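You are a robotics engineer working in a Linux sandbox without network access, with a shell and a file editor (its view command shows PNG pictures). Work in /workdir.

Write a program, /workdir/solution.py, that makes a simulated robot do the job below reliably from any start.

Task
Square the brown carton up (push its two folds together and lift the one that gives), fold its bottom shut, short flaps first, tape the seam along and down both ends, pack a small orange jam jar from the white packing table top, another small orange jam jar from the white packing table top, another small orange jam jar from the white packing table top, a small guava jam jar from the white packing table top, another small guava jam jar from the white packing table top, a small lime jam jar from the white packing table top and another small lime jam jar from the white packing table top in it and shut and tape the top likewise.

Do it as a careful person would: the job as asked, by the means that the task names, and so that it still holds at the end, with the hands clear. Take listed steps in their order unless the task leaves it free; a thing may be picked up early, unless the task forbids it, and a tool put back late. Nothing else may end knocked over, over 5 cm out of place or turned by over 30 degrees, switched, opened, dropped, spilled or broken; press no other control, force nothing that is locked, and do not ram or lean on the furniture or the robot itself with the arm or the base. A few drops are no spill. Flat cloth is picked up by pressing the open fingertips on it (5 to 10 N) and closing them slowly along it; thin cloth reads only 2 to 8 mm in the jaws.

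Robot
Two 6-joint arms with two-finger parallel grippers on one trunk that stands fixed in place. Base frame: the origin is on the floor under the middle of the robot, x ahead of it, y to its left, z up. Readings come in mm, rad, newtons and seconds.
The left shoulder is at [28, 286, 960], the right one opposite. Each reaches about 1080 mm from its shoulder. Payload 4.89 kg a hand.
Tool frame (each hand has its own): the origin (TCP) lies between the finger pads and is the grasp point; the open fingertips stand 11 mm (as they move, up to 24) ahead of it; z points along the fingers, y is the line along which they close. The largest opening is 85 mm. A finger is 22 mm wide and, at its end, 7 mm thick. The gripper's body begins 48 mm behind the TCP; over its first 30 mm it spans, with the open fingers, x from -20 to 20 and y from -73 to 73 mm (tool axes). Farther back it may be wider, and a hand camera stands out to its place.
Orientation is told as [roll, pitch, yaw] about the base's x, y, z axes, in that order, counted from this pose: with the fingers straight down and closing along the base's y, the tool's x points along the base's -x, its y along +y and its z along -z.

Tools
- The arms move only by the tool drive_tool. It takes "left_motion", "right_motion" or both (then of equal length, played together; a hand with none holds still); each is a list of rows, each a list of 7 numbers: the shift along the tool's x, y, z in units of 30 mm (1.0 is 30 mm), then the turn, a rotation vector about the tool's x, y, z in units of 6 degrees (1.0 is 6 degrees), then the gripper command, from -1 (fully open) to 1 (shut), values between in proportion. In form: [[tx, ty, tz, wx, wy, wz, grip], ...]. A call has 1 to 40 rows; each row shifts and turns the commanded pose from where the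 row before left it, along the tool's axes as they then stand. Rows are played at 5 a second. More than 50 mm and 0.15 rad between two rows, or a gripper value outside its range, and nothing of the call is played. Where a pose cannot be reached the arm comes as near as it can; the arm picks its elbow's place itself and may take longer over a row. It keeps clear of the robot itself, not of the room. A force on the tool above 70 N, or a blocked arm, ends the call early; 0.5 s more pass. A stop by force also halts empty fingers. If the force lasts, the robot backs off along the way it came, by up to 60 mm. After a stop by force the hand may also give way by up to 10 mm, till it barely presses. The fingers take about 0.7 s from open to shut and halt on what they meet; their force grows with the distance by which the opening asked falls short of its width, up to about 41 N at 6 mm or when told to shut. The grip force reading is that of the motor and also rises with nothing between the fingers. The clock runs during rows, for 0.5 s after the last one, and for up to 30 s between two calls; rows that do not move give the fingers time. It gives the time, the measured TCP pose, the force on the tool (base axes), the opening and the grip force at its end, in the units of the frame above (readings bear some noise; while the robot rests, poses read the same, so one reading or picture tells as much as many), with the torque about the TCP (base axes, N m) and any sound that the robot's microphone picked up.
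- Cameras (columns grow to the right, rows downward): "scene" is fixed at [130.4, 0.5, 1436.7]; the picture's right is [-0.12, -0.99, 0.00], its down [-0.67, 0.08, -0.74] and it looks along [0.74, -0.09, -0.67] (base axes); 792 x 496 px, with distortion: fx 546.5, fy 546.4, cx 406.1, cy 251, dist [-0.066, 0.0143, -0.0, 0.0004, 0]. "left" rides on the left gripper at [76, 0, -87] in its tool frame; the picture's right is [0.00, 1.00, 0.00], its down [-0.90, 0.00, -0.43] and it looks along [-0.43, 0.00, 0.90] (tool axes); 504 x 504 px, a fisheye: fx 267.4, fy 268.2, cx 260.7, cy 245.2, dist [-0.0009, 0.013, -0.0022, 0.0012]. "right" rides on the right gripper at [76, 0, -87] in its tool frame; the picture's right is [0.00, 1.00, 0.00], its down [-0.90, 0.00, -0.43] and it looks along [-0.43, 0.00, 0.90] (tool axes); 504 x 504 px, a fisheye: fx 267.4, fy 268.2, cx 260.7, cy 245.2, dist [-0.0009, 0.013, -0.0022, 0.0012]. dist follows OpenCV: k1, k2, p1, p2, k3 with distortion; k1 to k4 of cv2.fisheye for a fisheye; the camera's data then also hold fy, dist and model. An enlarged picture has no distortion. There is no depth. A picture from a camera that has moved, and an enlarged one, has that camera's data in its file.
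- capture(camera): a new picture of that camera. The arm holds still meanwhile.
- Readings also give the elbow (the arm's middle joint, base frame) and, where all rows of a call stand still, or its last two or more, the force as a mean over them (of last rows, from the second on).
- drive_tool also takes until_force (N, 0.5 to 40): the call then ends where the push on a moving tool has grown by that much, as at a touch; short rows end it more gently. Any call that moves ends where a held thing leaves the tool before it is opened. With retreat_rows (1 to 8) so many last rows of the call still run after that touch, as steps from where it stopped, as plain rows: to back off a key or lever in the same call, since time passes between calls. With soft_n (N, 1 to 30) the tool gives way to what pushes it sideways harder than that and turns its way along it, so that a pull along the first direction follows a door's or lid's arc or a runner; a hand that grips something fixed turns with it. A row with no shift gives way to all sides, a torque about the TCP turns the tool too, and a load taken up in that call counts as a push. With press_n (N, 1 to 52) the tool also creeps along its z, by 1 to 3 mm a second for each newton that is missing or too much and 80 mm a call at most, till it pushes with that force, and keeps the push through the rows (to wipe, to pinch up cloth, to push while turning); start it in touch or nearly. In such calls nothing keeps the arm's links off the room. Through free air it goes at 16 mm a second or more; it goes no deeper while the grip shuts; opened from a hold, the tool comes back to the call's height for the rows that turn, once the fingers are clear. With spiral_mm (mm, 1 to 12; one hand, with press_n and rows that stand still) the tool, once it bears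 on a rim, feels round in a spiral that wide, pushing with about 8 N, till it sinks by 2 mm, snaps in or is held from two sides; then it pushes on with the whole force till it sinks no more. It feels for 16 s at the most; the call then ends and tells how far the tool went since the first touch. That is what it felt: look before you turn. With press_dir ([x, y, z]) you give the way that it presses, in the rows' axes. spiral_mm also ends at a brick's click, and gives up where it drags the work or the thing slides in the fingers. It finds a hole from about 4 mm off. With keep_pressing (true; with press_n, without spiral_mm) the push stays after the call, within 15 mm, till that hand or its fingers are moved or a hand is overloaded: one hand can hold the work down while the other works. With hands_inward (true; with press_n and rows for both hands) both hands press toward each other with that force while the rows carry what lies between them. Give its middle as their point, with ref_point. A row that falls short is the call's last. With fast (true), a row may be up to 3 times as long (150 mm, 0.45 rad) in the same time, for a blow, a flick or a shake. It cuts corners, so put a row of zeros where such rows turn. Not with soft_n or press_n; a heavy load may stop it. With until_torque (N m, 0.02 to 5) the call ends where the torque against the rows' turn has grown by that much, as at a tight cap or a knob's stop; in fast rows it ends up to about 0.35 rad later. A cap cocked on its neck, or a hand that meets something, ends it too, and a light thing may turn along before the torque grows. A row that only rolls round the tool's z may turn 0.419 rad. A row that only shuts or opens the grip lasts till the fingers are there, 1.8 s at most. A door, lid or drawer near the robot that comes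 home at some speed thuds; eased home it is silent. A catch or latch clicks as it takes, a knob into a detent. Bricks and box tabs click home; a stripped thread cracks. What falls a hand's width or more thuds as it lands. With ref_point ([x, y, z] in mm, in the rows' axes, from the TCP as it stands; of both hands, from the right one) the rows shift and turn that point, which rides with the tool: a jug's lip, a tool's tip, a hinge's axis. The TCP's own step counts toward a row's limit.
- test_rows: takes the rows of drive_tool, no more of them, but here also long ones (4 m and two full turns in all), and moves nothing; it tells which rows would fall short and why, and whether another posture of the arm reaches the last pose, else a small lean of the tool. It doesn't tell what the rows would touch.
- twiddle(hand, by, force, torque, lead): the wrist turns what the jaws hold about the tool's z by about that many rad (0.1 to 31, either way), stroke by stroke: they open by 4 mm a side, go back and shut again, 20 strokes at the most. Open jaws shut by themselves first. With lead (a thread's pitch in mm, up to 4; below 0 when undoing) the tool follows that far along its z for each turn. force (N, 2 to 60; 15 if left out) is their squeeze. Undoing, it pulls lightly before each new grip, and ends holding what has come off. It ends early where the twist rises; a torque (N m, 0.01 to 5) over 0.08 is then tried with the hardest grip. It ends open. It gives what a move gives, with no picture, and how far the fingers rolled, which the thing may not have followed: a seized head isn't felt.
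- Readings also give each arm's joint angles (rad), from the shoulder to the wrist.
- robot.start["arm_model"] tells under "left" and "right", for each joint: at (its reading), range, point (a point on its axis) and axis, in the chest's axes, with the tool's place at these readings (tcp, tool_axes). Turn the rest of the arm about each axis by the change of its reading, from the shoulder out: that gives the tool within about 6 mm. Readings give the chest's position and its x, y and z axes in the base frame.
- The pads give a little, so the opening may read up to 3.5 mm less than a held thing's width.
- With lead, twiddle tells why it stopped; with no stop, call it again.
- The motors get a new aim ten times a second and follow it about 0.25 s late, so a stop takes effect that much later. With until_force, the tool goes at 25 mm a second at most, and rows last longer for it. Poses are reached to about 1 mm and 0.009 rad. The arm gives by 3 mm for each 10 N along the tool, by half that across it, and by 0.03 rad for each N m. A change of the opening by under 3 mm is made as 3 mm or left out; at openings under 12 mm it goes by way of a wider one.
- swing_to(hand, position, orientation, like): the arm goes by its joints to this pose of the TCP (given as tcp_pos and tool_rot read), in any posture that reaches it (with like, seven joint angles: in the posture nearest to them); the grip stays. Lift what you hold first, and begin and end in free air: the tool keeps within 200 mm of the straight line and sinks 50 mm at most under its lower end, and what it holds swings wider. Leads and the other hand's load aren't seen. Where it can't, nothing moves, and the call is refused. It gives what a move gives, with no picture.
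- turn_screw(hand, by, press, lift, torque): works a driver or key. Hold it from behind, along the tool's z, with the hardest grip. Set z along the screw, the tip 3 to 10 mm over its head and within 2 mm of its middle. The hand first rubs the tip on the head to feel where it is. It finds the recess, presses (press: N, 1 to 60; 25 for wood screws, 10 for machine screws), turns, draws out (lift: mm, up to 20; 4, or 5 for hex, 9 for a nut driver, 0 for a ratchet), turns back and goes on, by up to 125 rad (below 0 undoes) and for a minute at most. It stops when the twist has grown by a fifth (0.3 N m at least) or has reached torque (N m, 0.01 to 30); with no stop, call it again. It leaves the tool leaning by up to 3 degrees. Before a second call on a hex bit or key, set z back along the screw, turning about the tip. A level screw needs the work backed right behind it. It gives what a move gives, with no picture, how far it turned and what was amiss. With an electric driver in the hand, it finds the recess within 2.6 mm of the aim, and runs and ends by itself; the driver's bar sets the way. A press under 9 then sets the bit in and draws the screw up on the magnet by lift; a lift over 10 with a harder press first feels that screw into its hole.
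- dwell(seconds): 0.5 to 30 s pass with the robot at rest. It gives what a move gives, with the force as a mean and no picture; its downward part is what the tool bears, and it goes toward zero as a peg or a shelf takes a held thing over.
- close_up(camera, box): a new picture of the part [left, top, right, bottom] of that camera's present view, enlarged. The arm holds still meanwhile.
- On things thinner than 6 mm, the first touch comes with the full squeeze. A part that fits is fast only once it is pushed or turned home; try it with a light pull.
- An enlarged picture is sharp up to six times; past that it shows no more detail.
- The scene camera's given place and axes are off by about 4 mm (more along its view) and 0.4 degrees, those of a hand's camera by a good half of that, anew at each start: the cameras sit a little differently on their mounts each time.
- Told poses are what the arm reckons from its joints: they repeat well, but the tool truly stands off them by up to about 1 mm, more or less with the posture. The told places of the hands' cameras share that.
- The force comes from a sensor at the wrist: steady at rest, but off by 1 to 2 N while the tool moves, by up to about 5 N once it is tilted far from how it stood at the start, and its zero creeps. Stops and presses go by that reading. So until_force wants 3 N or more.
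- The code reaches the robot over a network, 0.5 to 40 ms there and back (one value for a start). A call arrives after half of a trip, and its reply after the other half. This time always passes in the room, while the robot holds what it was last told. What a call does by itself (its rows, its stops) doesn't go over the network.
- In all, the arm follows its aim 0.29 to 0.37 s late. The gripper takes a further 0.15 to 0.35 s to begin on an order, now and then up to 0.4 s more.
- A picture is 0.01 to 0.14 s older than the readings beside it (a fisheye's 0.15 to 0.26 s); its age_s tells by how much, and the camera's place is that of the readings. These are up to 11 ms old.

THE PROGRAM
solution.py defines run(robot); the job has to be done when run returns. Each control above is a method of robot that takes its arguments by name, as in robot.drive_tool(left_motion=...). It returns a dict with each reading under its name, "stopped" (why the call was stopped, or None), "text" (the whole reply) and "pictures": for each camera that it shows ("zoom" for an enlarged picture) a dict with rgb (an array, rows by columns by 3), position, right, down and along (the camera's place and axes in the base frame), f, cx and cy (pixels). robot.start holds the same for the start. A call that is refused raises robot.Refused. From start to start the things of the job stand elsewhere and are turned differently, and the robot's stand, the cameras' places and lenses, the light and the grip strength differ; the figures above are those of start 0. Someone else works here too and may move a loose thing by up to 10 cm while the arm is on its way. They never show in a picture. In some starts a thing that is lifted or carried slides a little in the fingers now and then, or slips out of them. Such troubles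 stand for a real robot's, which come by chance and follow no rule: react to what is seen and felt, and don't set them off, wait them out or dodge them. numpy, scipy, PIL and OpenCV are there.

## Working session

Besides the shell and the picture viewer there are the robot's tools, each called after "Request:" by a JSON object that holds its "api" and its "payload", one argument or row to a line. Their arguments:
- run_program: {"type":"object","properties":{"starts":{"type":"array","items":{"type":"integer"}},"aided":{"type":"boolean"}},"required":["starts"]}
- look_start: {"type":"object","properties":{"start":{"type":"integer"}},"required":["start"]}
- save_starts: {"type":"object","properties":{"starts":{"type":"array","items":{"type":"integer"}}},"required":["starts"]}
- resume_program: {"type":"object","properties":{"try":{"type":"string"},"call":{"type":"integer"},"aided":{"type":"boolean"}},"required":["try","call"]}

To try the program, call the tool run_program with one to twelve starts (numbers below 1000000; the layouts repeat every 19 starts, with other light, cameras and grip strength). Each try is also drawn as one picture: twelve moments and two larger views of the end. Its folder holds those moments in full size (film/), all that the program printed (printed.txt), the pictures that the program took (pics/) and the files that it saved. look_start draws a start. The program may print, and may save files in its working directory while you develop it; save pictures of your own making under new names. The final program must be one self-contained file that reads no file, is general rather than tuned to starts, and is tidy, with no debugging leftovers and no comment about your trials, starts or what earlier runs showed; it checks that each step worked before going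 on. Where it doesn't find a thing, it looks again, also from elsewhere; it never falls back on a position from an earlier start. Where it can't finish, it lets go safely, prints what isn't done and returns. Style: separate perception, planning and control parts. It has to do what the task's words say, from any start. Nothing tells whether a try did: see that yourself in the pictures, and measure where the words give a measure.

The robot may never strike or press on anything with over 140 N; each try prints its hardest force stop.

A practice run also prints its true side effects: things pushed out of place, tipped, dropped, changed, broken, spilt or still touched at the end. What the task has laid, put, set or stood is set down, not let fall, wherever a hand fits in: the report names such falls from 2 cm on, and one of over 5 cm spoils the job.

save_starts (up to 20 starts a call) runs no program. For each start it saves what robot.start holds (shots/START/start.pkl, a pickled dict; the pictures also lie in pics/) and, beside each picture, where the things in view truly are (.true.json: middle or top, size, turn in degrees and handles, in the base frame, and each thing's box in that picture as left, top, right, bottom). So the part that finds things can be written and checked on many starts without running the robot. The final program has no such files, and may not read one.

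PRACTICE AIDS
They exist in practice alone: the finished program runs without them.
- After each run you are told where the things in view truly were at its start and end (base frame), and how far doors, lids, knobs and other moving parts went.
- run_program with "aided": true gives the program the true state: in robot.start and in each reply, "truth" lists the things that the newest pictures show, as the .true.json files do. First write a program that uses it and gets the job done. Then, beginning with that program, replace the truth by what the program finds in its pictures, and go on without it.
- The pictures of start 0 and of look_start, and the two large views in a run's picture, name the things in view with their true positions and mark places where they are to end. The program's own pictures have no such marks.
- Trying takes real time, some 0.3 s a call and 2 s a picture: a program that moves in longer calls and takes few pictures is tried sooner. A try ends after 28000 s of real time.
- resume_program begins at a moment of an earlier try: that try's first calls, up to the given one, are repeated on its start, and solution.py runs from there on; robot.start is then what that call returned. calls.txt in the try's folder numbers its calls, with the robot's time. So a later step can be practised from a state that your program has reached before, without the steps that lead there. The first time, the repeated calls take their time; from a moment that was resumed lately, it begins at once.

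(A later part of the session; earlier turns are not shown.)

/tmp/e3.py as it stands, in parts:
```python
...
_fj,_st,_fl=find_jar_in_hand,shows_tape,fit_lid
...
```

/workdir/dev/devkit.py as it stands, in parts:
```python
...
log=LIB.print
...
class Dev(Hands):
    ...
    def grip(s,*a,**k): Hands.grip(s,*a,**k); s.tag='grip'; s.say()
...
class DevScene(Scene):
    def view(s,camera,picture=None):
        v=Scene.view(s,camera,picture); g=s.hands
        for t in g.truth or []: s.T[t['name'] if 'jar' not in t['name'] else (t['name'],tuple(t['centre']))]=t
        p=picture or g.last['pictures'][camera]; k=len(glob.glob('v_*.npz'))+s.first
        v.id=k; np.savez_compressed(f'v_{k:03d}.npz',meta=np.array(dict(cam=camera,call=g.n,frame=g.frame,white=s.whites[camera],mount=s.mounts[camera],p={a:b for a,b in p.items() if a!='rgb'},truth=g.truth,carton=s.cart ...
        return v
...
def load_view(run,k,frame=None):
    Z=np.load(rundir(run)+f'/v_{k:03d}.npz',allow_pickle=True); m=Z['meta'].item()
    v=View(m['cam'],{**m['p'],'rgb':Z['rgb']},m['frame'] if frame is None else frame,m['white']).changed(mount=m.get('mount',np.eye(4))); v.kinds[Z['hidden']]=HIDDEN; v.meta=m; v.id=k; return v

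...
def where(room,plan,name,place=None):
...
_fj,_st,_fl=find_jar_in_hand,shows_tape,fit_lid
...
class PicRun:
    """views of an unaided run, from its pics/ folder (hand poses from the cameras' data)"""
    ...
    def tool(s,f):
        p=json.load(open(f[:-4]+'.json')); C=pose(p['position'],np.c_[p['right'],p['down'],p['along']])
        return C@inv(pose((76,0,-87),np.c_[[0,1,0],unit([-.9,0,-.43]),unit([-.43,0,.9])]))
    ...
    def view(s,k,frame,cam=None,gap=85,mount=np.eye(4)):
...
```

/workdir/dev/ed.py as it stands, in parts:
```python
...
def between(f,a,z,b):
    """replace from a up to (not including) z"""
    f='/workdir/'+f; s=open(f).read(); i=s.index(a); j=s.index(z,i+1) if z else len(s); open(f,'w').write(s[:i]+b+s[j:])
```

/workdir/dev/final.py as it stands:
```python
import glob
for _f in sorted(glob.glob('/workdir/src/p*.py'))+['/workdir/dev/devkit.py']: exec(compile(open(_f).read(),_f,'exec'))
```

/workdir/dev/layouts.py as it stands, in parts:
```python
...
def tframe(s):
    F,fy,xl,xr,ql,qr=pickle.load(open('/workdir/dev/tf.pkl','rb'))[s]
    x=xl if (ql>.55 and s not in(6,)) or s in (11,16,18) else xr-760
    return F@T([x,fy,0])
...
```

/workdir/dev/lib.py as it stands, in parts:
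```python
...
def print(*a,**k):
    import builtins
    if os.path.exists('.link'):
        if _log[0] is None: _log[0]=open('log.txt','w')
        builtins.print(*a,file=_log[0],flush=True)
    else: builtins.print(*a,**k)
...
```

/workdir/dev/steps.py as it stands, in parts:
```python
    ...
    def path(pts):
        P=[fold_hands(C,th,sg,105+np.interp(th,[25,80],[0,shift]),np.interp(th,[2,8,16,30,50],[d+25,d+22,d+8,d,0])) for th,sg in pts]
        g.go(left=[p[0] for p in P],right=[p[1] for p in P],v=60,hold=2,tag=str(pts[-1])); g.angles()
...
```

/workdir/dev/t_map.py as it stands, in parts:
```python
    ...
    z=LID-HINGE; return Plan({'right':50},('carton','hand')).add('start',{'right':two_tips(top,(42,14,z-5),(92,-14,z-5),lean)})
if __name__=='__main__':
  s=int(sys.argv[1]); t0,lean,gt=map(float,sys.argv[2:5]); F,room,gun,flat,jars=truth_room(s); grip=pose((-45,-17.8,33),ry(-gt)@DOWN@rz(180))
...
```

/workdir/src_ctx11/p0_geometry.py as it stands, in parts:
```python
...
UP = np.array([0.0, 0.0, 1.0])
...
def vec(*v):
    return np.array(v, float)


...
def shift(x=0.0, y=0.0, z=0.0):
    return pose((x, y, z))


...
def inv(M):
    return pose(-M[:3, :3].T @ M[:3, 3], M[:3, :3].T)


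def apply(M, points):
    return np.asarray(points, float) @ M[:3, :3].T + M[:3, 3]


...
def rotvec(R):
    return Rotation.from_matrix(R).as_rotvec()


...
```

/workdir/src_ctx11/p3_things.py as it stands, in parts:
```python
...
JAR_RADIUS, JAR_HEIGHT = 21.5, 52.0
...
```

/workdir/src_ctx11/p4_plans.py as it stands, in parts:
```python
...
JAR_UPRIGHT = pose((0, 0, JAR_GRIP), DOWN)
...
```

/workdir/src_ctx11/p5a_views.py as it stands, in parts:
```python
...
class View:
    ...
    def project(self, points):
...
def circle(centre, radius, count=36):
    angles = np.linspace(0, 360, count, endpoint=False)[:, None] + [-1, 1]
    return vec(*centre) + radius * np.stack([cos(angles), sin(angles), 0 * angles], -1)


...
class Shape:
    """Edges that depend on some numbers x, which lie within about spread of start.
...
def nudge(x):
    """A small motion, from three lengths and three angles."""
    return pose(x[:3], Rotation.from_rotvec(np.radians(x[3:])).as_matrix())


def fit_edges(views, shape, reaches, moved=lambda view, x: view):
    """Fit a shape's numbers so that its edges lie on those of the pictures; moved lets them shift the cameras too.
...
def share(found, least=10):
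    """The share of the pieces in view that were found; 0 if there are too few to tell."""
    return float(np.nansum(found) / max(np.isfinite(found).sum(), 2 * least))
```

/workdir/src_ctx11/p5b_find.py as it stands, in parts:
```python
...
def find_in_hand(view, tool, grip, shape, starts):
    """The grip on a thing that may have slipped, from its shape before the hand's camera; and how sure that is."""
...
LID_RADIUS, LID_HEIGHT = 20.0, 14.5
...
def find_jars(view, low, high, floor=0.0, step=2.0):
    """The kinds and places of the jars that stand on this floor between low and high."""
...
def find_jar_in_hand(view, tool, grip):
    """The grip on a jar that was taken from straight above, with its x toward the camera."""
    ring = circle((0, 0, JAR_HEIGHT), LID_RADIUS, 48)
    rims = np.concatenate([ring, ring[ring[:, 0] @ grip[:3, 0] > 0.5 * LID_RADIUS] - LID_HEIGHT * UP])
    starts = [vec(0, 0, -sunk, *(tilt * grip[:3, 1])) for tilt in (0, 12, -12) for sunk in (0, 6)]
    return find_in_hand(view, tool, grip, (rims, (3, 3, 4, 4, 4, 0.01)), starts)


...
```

View /workdir/view/m.png

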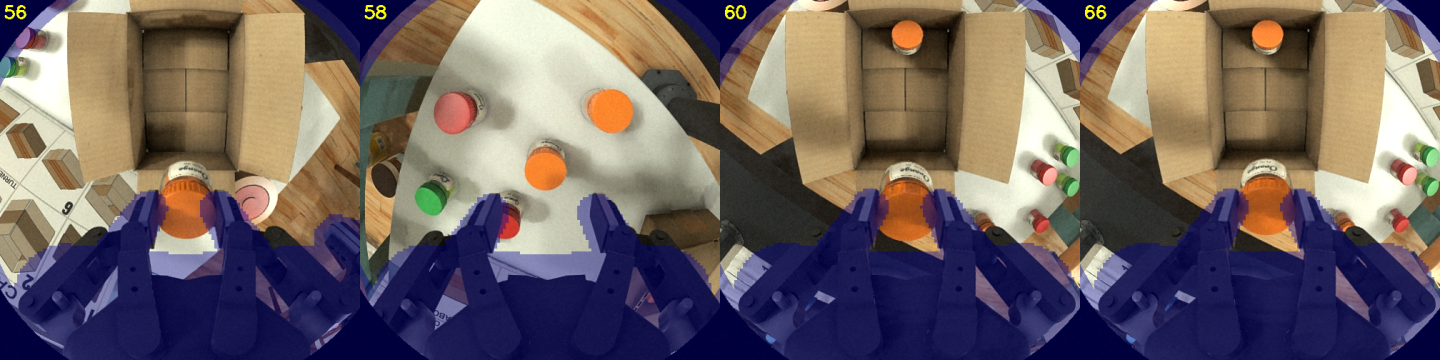

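```bash
cd /workdir; cat > dev/t_jh.py <<'E'
# jar-in-hand views of dev runs: python t_jh.py [-s] run:k ...
import sys,re; sys.path.insert(0,'/workdir/dev')
from final import *
import final
def cases():
    for f in sorted(glob.glob('/workdir/runs/05*/log.txt')):
        for k in re.findall(r'jar in hand v(\d+)',open(f).read()): yield f.split('/')[3],int(k)
def draw(v,tool,grip,im,col,S,x0,y0):
    P=np.concatenate([circle((0,0,z),r,48) for z,r in ((52,20),(37.5,20),(0,21.5))]).mean(1)
    for p in v.project(apply(tool@inv(grip),P)): cv2.circle(im,(int((p[0]-x0+.5)*S),int((p[1]-y0+.5)*S)),1,col,-1)
if __name__=='__main__':
    ims=[]
    for a in sys.argv[1:]:
        run,k=a.split(':'); v=load_view(run,int(k)); tool=v.meta['tools']['right']; g,q=final._fj(v,tool,JAR_UPRIGHT)
        x0,y0,S=195,205,3.7; im=cv2.resize(np.uint8(v.rgb[y0:y0+135,x0:x0+135,::-1]),None,fx=S,fy=S,interpolation=cv2.INTER_CUBIC)
        draw(v,tool,JAR_UPRIGHT,im,(255,0,0),S,x0,y0); draw(v,tool,g,im,(0,255,0),S,x0,y0); cv2.putText(im,a+f' {q:.2f}',(3,14),0,.5,(0,255,255),1); ims.append(im)
    ims+=[0*ims[0]]*(-len(ims)%3); cv2.imwrite('/workdir/view/m.png',np.vstack([np.hstack(ims[i:i+3]) for i in range(0,len(ims),3)]))
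E
export OMP_NUM_THREADS=1 OPENBLAS_NUM_THREADS=1; rm -f view/m.png; python dev/t_jh.py 052_start16:56 052_start16:60 052_start13:75 052_start0:82 052_start13:65 052_start0:104
```

```text
(no output)
```

View /workdir/view/m.png

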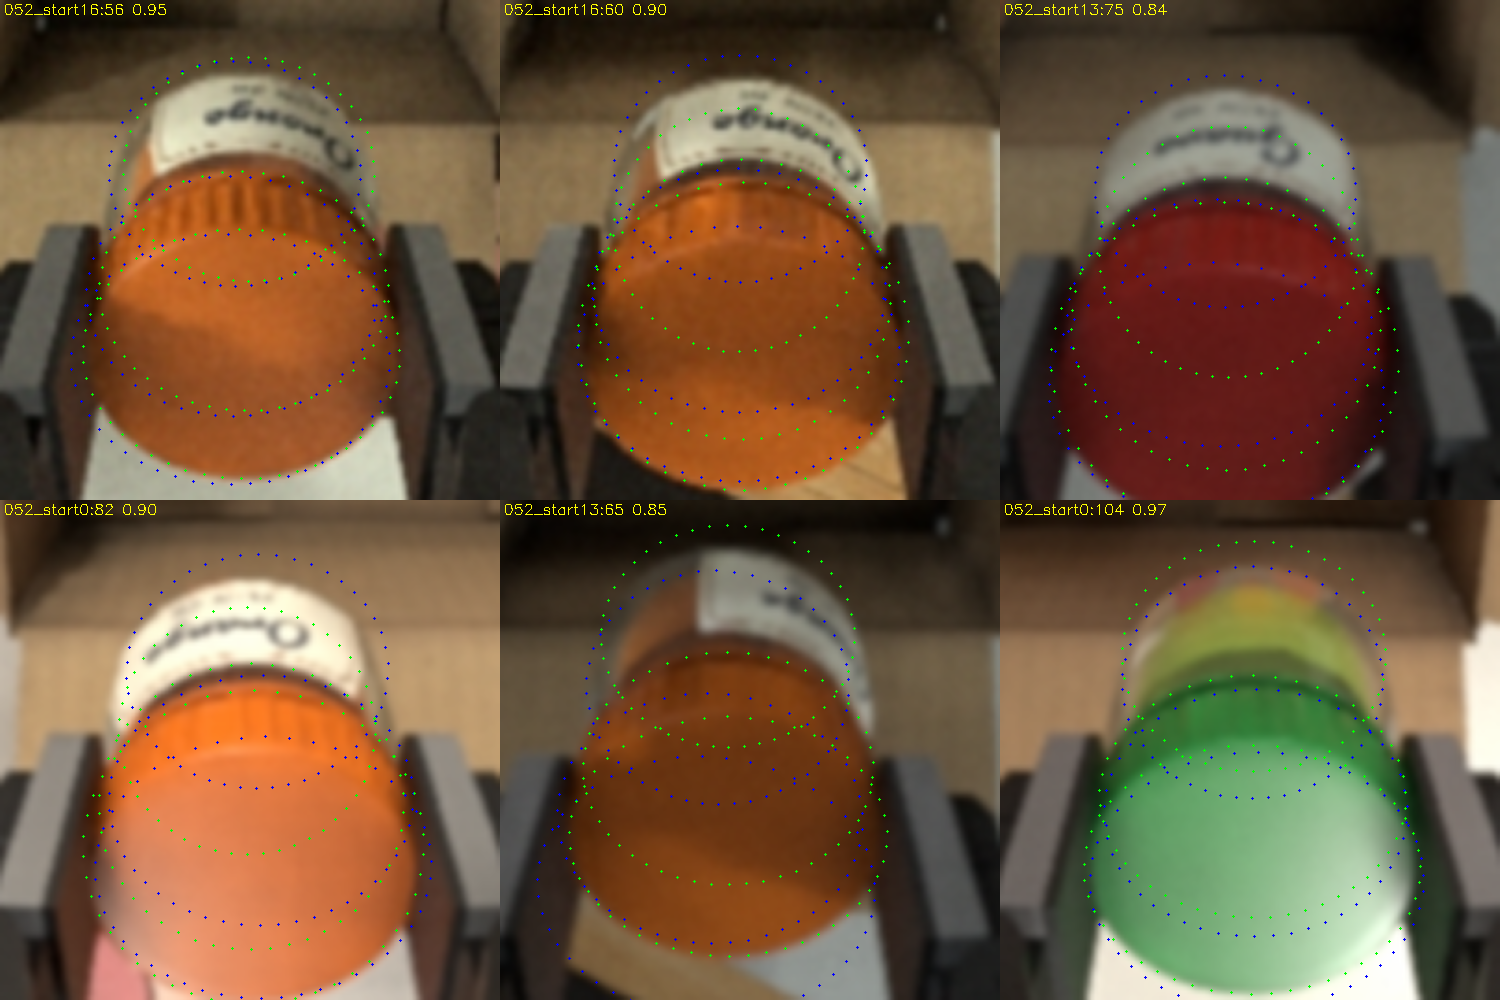

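```bash
cd /workdir; cat > /tmp/t2.py <<'E'
import sys; sys.path.insert(0,'/workdir/dev')
from t_jh import *
def fits(view,tool,grip,foot):
    ring=circle((0,0,JAR_HEIGHT),LID_RADIUS,48); near=ring[:,0]@grip[:3,0]>0.5*LID_RADIUS
    rims=[ring,ring[near]-LID_HEIGHT*UP]+([circle((0,0,foot),JAR_RADIUS,48)[near]] if foot is not None else [])
    rims=np.concatenate(rims); out=[]
    for tilt in (0,12,-12):
      for sunk in (0,6):
        g,q=find_in_hand(view,tool,grip,(rims,(3,3,4,4,4,.01)),[vec(0,0,-sunk,*(tilt*grip[:3,1]))]); d=inv(grip)@g
        out.append((q,np.degrees(rotvec(d[:3,:3]))[1],d[2,3]))
    return np.array(out)
C=list(cases()); V=[load_view(r,k) for r,k in C]
for foot in (None,3,4.5,6):
    O=np.array([fits(v,v.meta['tools']['right'],JAR_UPRIGHT,foot) for v in V]); up=np.abs(O[...,1])<8
    qu=np.where(up,O[...,0],0).max(1); qt=np.where(~up,O[...,0],0).max(1); b=O[np.arange(len(O)),np.where(up,O[...,0],0).argmax(1)]
    print(foot,len(V),'upright q min/mean',qu.min().round(2),qu.mean().round(2),'tilted better',(qt>qu).sum(),'by',np.round(100*np.sort(qt-qu)[-5:]),'tilt mean/sd',b[:,1].mean().round(1),b[:,1].std().round(1),'z',np.round(np.sort(b[:,2]))[[0,1,2,3,4,len(b)//2,-1]])
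E
export OMP_NUM_THREADS=1 OPENBLAS_NUM_THREADS=1; time python /tmp/t2.py
```

```text
None 79 upright q min/mean 0.55 0.92 tilted better 14 by [20. 21. 22. 23. 40.] tilt mean/sd -1.1 2.6 z [-9. -8. -7. -6. -4.  1.  6.]
3 79 upright q min/mean 0.75 0.87 tilted better 6 by [ 3.  3.  4.  8. 12.] tilt mean/sd 1.4 2.7 z [-11.  -7.  -7.  -6.  -6.  -0.   5.]
4.5 79 upright q min/mean 0.72 0.87 tilted better 10 by [ 4. 10. 11. 12. 14.] tilt mean/sd 1.3 2.1 z [-11.  -9.  -7.  -6.  -6.  -0.   5.]
6 79 upright q min/mean 0.64 0.88 tilted better 10 by [ 4.  7.  8. 12. 14.] tilt mean/sd 0.7 2.4 z [-10.  -9.  -6.  -6.  -6.  -0.   5.]
real	0m14.324s
user	0m13.742s
sys	0m0.565s
```

```bash
cd /workdir; cat > /tmp/e1.py <<'E'
import sys; sys.path.insert(0,'/workdir/dev')
from ed import *
f='/workdir/src/p5b_find.py'
between(f,'def find_in_hand(','def find_gun_in_hand','''def find_in_hand(view, tool, grip, shape, starts, stiff=0.0):
    """The grip on a thing that may have slipped, from its shape before the hand's camera; and how sure that is.

    Each degree by which it would have turned takes stiff off the certainty."""
    def slipped(x):
        return shift(*grip[:3, 3]) @ nudge(x) @ shift(*-grip[:3, 3])

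    pieces, spread = shape
    best = grip, 0.0
    for start in starts:
        x, found = fit_edges([view], Shape(start, spread, lambda x: apply(tool @ inv(grip) @ slipped(x), pieces)), (10, 5, 3, 1.5))
        sure = share(found, len(pieces) / 4.5) - stiff * np.linalg.norm(x[3:])
        best = max(best, (inv(slipped(x)) @ grip, sure), key=lambda f: f[1])
        if best[1] > 0.85:
            break
    return best


''')
between(f,'def find_jar_in_hand(','def meets_cylinder','''def find_jar_in_hand(view, tool, grip):
    """The grip on a jar that was taken from straight above, from the rims of its lid and the near side of its foot."""
    ring = circle((0, 0, JAR_HEIGHT), LID_RADIUS, 48)
    near = ring[:, 0] @ grip[:3, 0] > 0.5 * LID_RADIUS
    rims = np.concatenate([ring, ring[near] - LID_HEIGHT * UP, circle((0, 0, 3), JAR_RADIUS, 48)[near]])
    starts = [vec(0, 0, -sunk, *(tilt * grip[:3, 1])) for tilt in (0, 12, -12) for sunk in (0, 6, 12)]
    return find_in_hand(view, tool, grip, (rims, (3, 3, 4, 4, 4, 0.01)), starts, 0.012)


''')
E
cat dev/ed.py; python /tmp/e1.py; sed -n '/^def find_in_hand/,/^def find_gun_in_hand/p' src/p5b_find.py | tail -5
cat > /tmp/t3.py <<'E'
import sys; sys.path.insert(0,'/workdir/dev')
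from t_jh import *
out=[]
for r,k in cases():
    v=load_view(r,k); g,q=final._fj(v,v.meta['tools']['right'],JAR_UPRIGHT); d=inv(JAR_UPRIGHT)@g; off=20*UP-apply(JAR_UPRIGHT@inv(g),20*UP)
    out.append((q,np.degrees(np.linalg.norm(rotvec(d[:3,:3]))),*off))
out=np.array(out); print(np.round(out.min(0),2),np.round(out.max(0),2),out.std(0),out.mean(0))
n=0
for f in sorted(glob.glob('/workdir/runs/05*/log.txt')):
    for k in re.findall(r' lid v(\d+)',open(f).read()):
        v=load_view(f.split('/')[3],int(k)); foot=v.meta['tools']['right'][:3,3]*(1,1,0)+(0,0,7); J=find_jars(v,foot[:2]-16,foot[:2]+16,7); n+=1
        if len(J)!=1 or np.linalg.norm(J[0][1]-foot)>6: print(f,k,[(a,b-foot) for a,b in J])
print(n)
for s,k in ((22,425),(25,444),(31,379),(36,408)):
    R=PicRun(f'053_start{s}'); F=LY.tframe(s%19); v=R.view(k,F,gap=49); foot=(inv(F)@R.tool(R.d+f'/pics/{k}_right.png'))[:3,3]*(1,1,0)+(0,0,7)
    print(s,[(a,b-foot) for a,b in find_jars(v,foot[:2]-16,foot[:2]+16,7)],final._fl(v,foot)[1])
E
export OMP_NUM_THREADS=1 OPENBLAS_NUM_THREADS=1; python /tmp/t3.py
```

```text
def sub(f,a,b,n=1):
    f='/workdir/'+f; s=open(f).read(); assert s.count(a)>=1,(f,a); open(f,'w').write(s.replace(a,b) if n==0 else s.replace(a,b,n))
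def between(f,a,z,b):
    """replace from a up to (not including) z"""
    f='/workdir/'+f; s=open(f).read(); i=s.index(a); j=s.index(z,i+1) if z else len(s); open(f,'w').write(s[:i]+b+s[j:])
            break
    return best


def find_gun_in_hand(view, tool, grip):
[ 0.7  0.2 -6.7 -2.1 -6.1] [ 1.  16.8  6.9  1.6  9.3] [0.  4.2 2.6 0.9 2.3] [ 0.9  3.7  0.5 -0.1 -0.3]
70
22 [('lime', array([-2.3,  0.3,  0. ]))] 0.8571428571428571
25 [('lime', array([-2.1, -1.4,  0. ]))] 0.896551724137931
31 [('lime', array([ 1.5, -1.1,  0. ]))] 1.0
36 [('lime', array([ 1.9, -2.2,  0. ]))] 0.8620689655172413Traceback (most recent call last):
  File "/tmp/e1.py", line 4, in <module>
    between(f,'def find_in_hand(','def find_gun_in_hand','''def find_in_hand(view, tool, grip, shape, starts, stiff=0.0):
    ~~~~~~~^^^^^^^^^^^^^^^^^^^^^^^^^^^^^^^^^^^^^^^^^^^^^^^^^^^^^^^^^^^^^^^^^^^^^^^^^^^^^^^^^^^^^^^^^^^^^^^^^^^^^^^^^^^^^^
        """The grip on a thing that may have slipped, from its shape before the hand's camera; and how sure that is.
        ^^^^^^^^^^^^^^^^^^^^^^^^^^^^^^^^^^^^^^^^^^^^^^^^^^^^^^^^^^^^^^^^^^^^^^^^^^^^^^^^^^^^^^^^^^^^^^^^^^^^^^^^^^^^
    ...<15 lines>...
    
    
    ''')
    ^^^^
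  File "/workdir/dev/ed.py", line 5, in between
    f='/workdir/'+f; s=open(f).read(); i=s.index(a); j=s.index(z,i+1) if z else len(s); open(f,'w').write(s[:i]+b+s[j:])
                       ~~~~^^^
FileNotFoundError: [Errno 2] No such file or directory: '/workdir//workdir/src/p5b_find.py'
```

```bash
cd /workdir; sed -i "s#f='/workdir/src/p5b_find.py'#f='src/p5b_find.py'#" /tmp/e1.py; python /tmp/e1.py; export OMP_NUM_THREADS=1 OPENBLAS_NUM_THREADS=1; cat >> /tmp/t3.py <<'E'
for s,k in ((22,418),(25,436),(31,371),(36,401)):
    R=PicRun(f'053_start{s}'); F=LY.tframe(s%19); v=R.view(k,F,gap=40); tool=inv(F)@R.tool(R.d+f'/pics/{k}_right.png'); g,q=final._fj(v,tool,JAR_UPRIGHT)
    print(s,round(q,2),20*UP-apply(JAR_UPRIGHT@inv(g),20*UP),np.degrees(rotvec((inv(JAR_UPRIGHT)@g)[:3,:3])))
E
sed -i 's/^out=np.array(out);/out=np.array(out); print(np.sort(out[:,2])[[0,1,2,3,4,-5,-4,-3,-2,-1]]);/' /tmp/t3.py; python /tmp/t3.py
```

```text
[-6.3 -4.3 -4.1 -3.9 -3.6  1.7  1.9  2.   2.1  5. ]
[ 0.7  0.2 -6.3 -2.9 -4.6] [ 1.   7.7  5.   1.6 11.3] [0.1 1.9 1.6 0.9 2.4] [ 0.8  1.8 -0.7 -0.2  0.9]
70
22 [('lime', array([-2.3,  0.3,  0. ]))] 0.8571428571428571
25 [('lime', array([-2.1, -1.4,  0. ]))] 0.896551724137931
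31 [('lime', array([ 1.5, -1.1,  0. ]))] 1.0
36 [('lime', array([ 1.9, -2.2,  0. ]))] 0.8620689655172413
22 0.87 [ 1.9 -0.3 -3.3] [-1.4 -0.7  0. ]
25 0.85 [ 3.  1. -4.] [-1.6 -0.5 -0. ]
31 0.86 [ 0.4  0.9 -3.8] [-0.1  0.8 -0. ]
36 0.86 [-1.2  1.7  0.4] [-0.3  0.7 -0. ]
```

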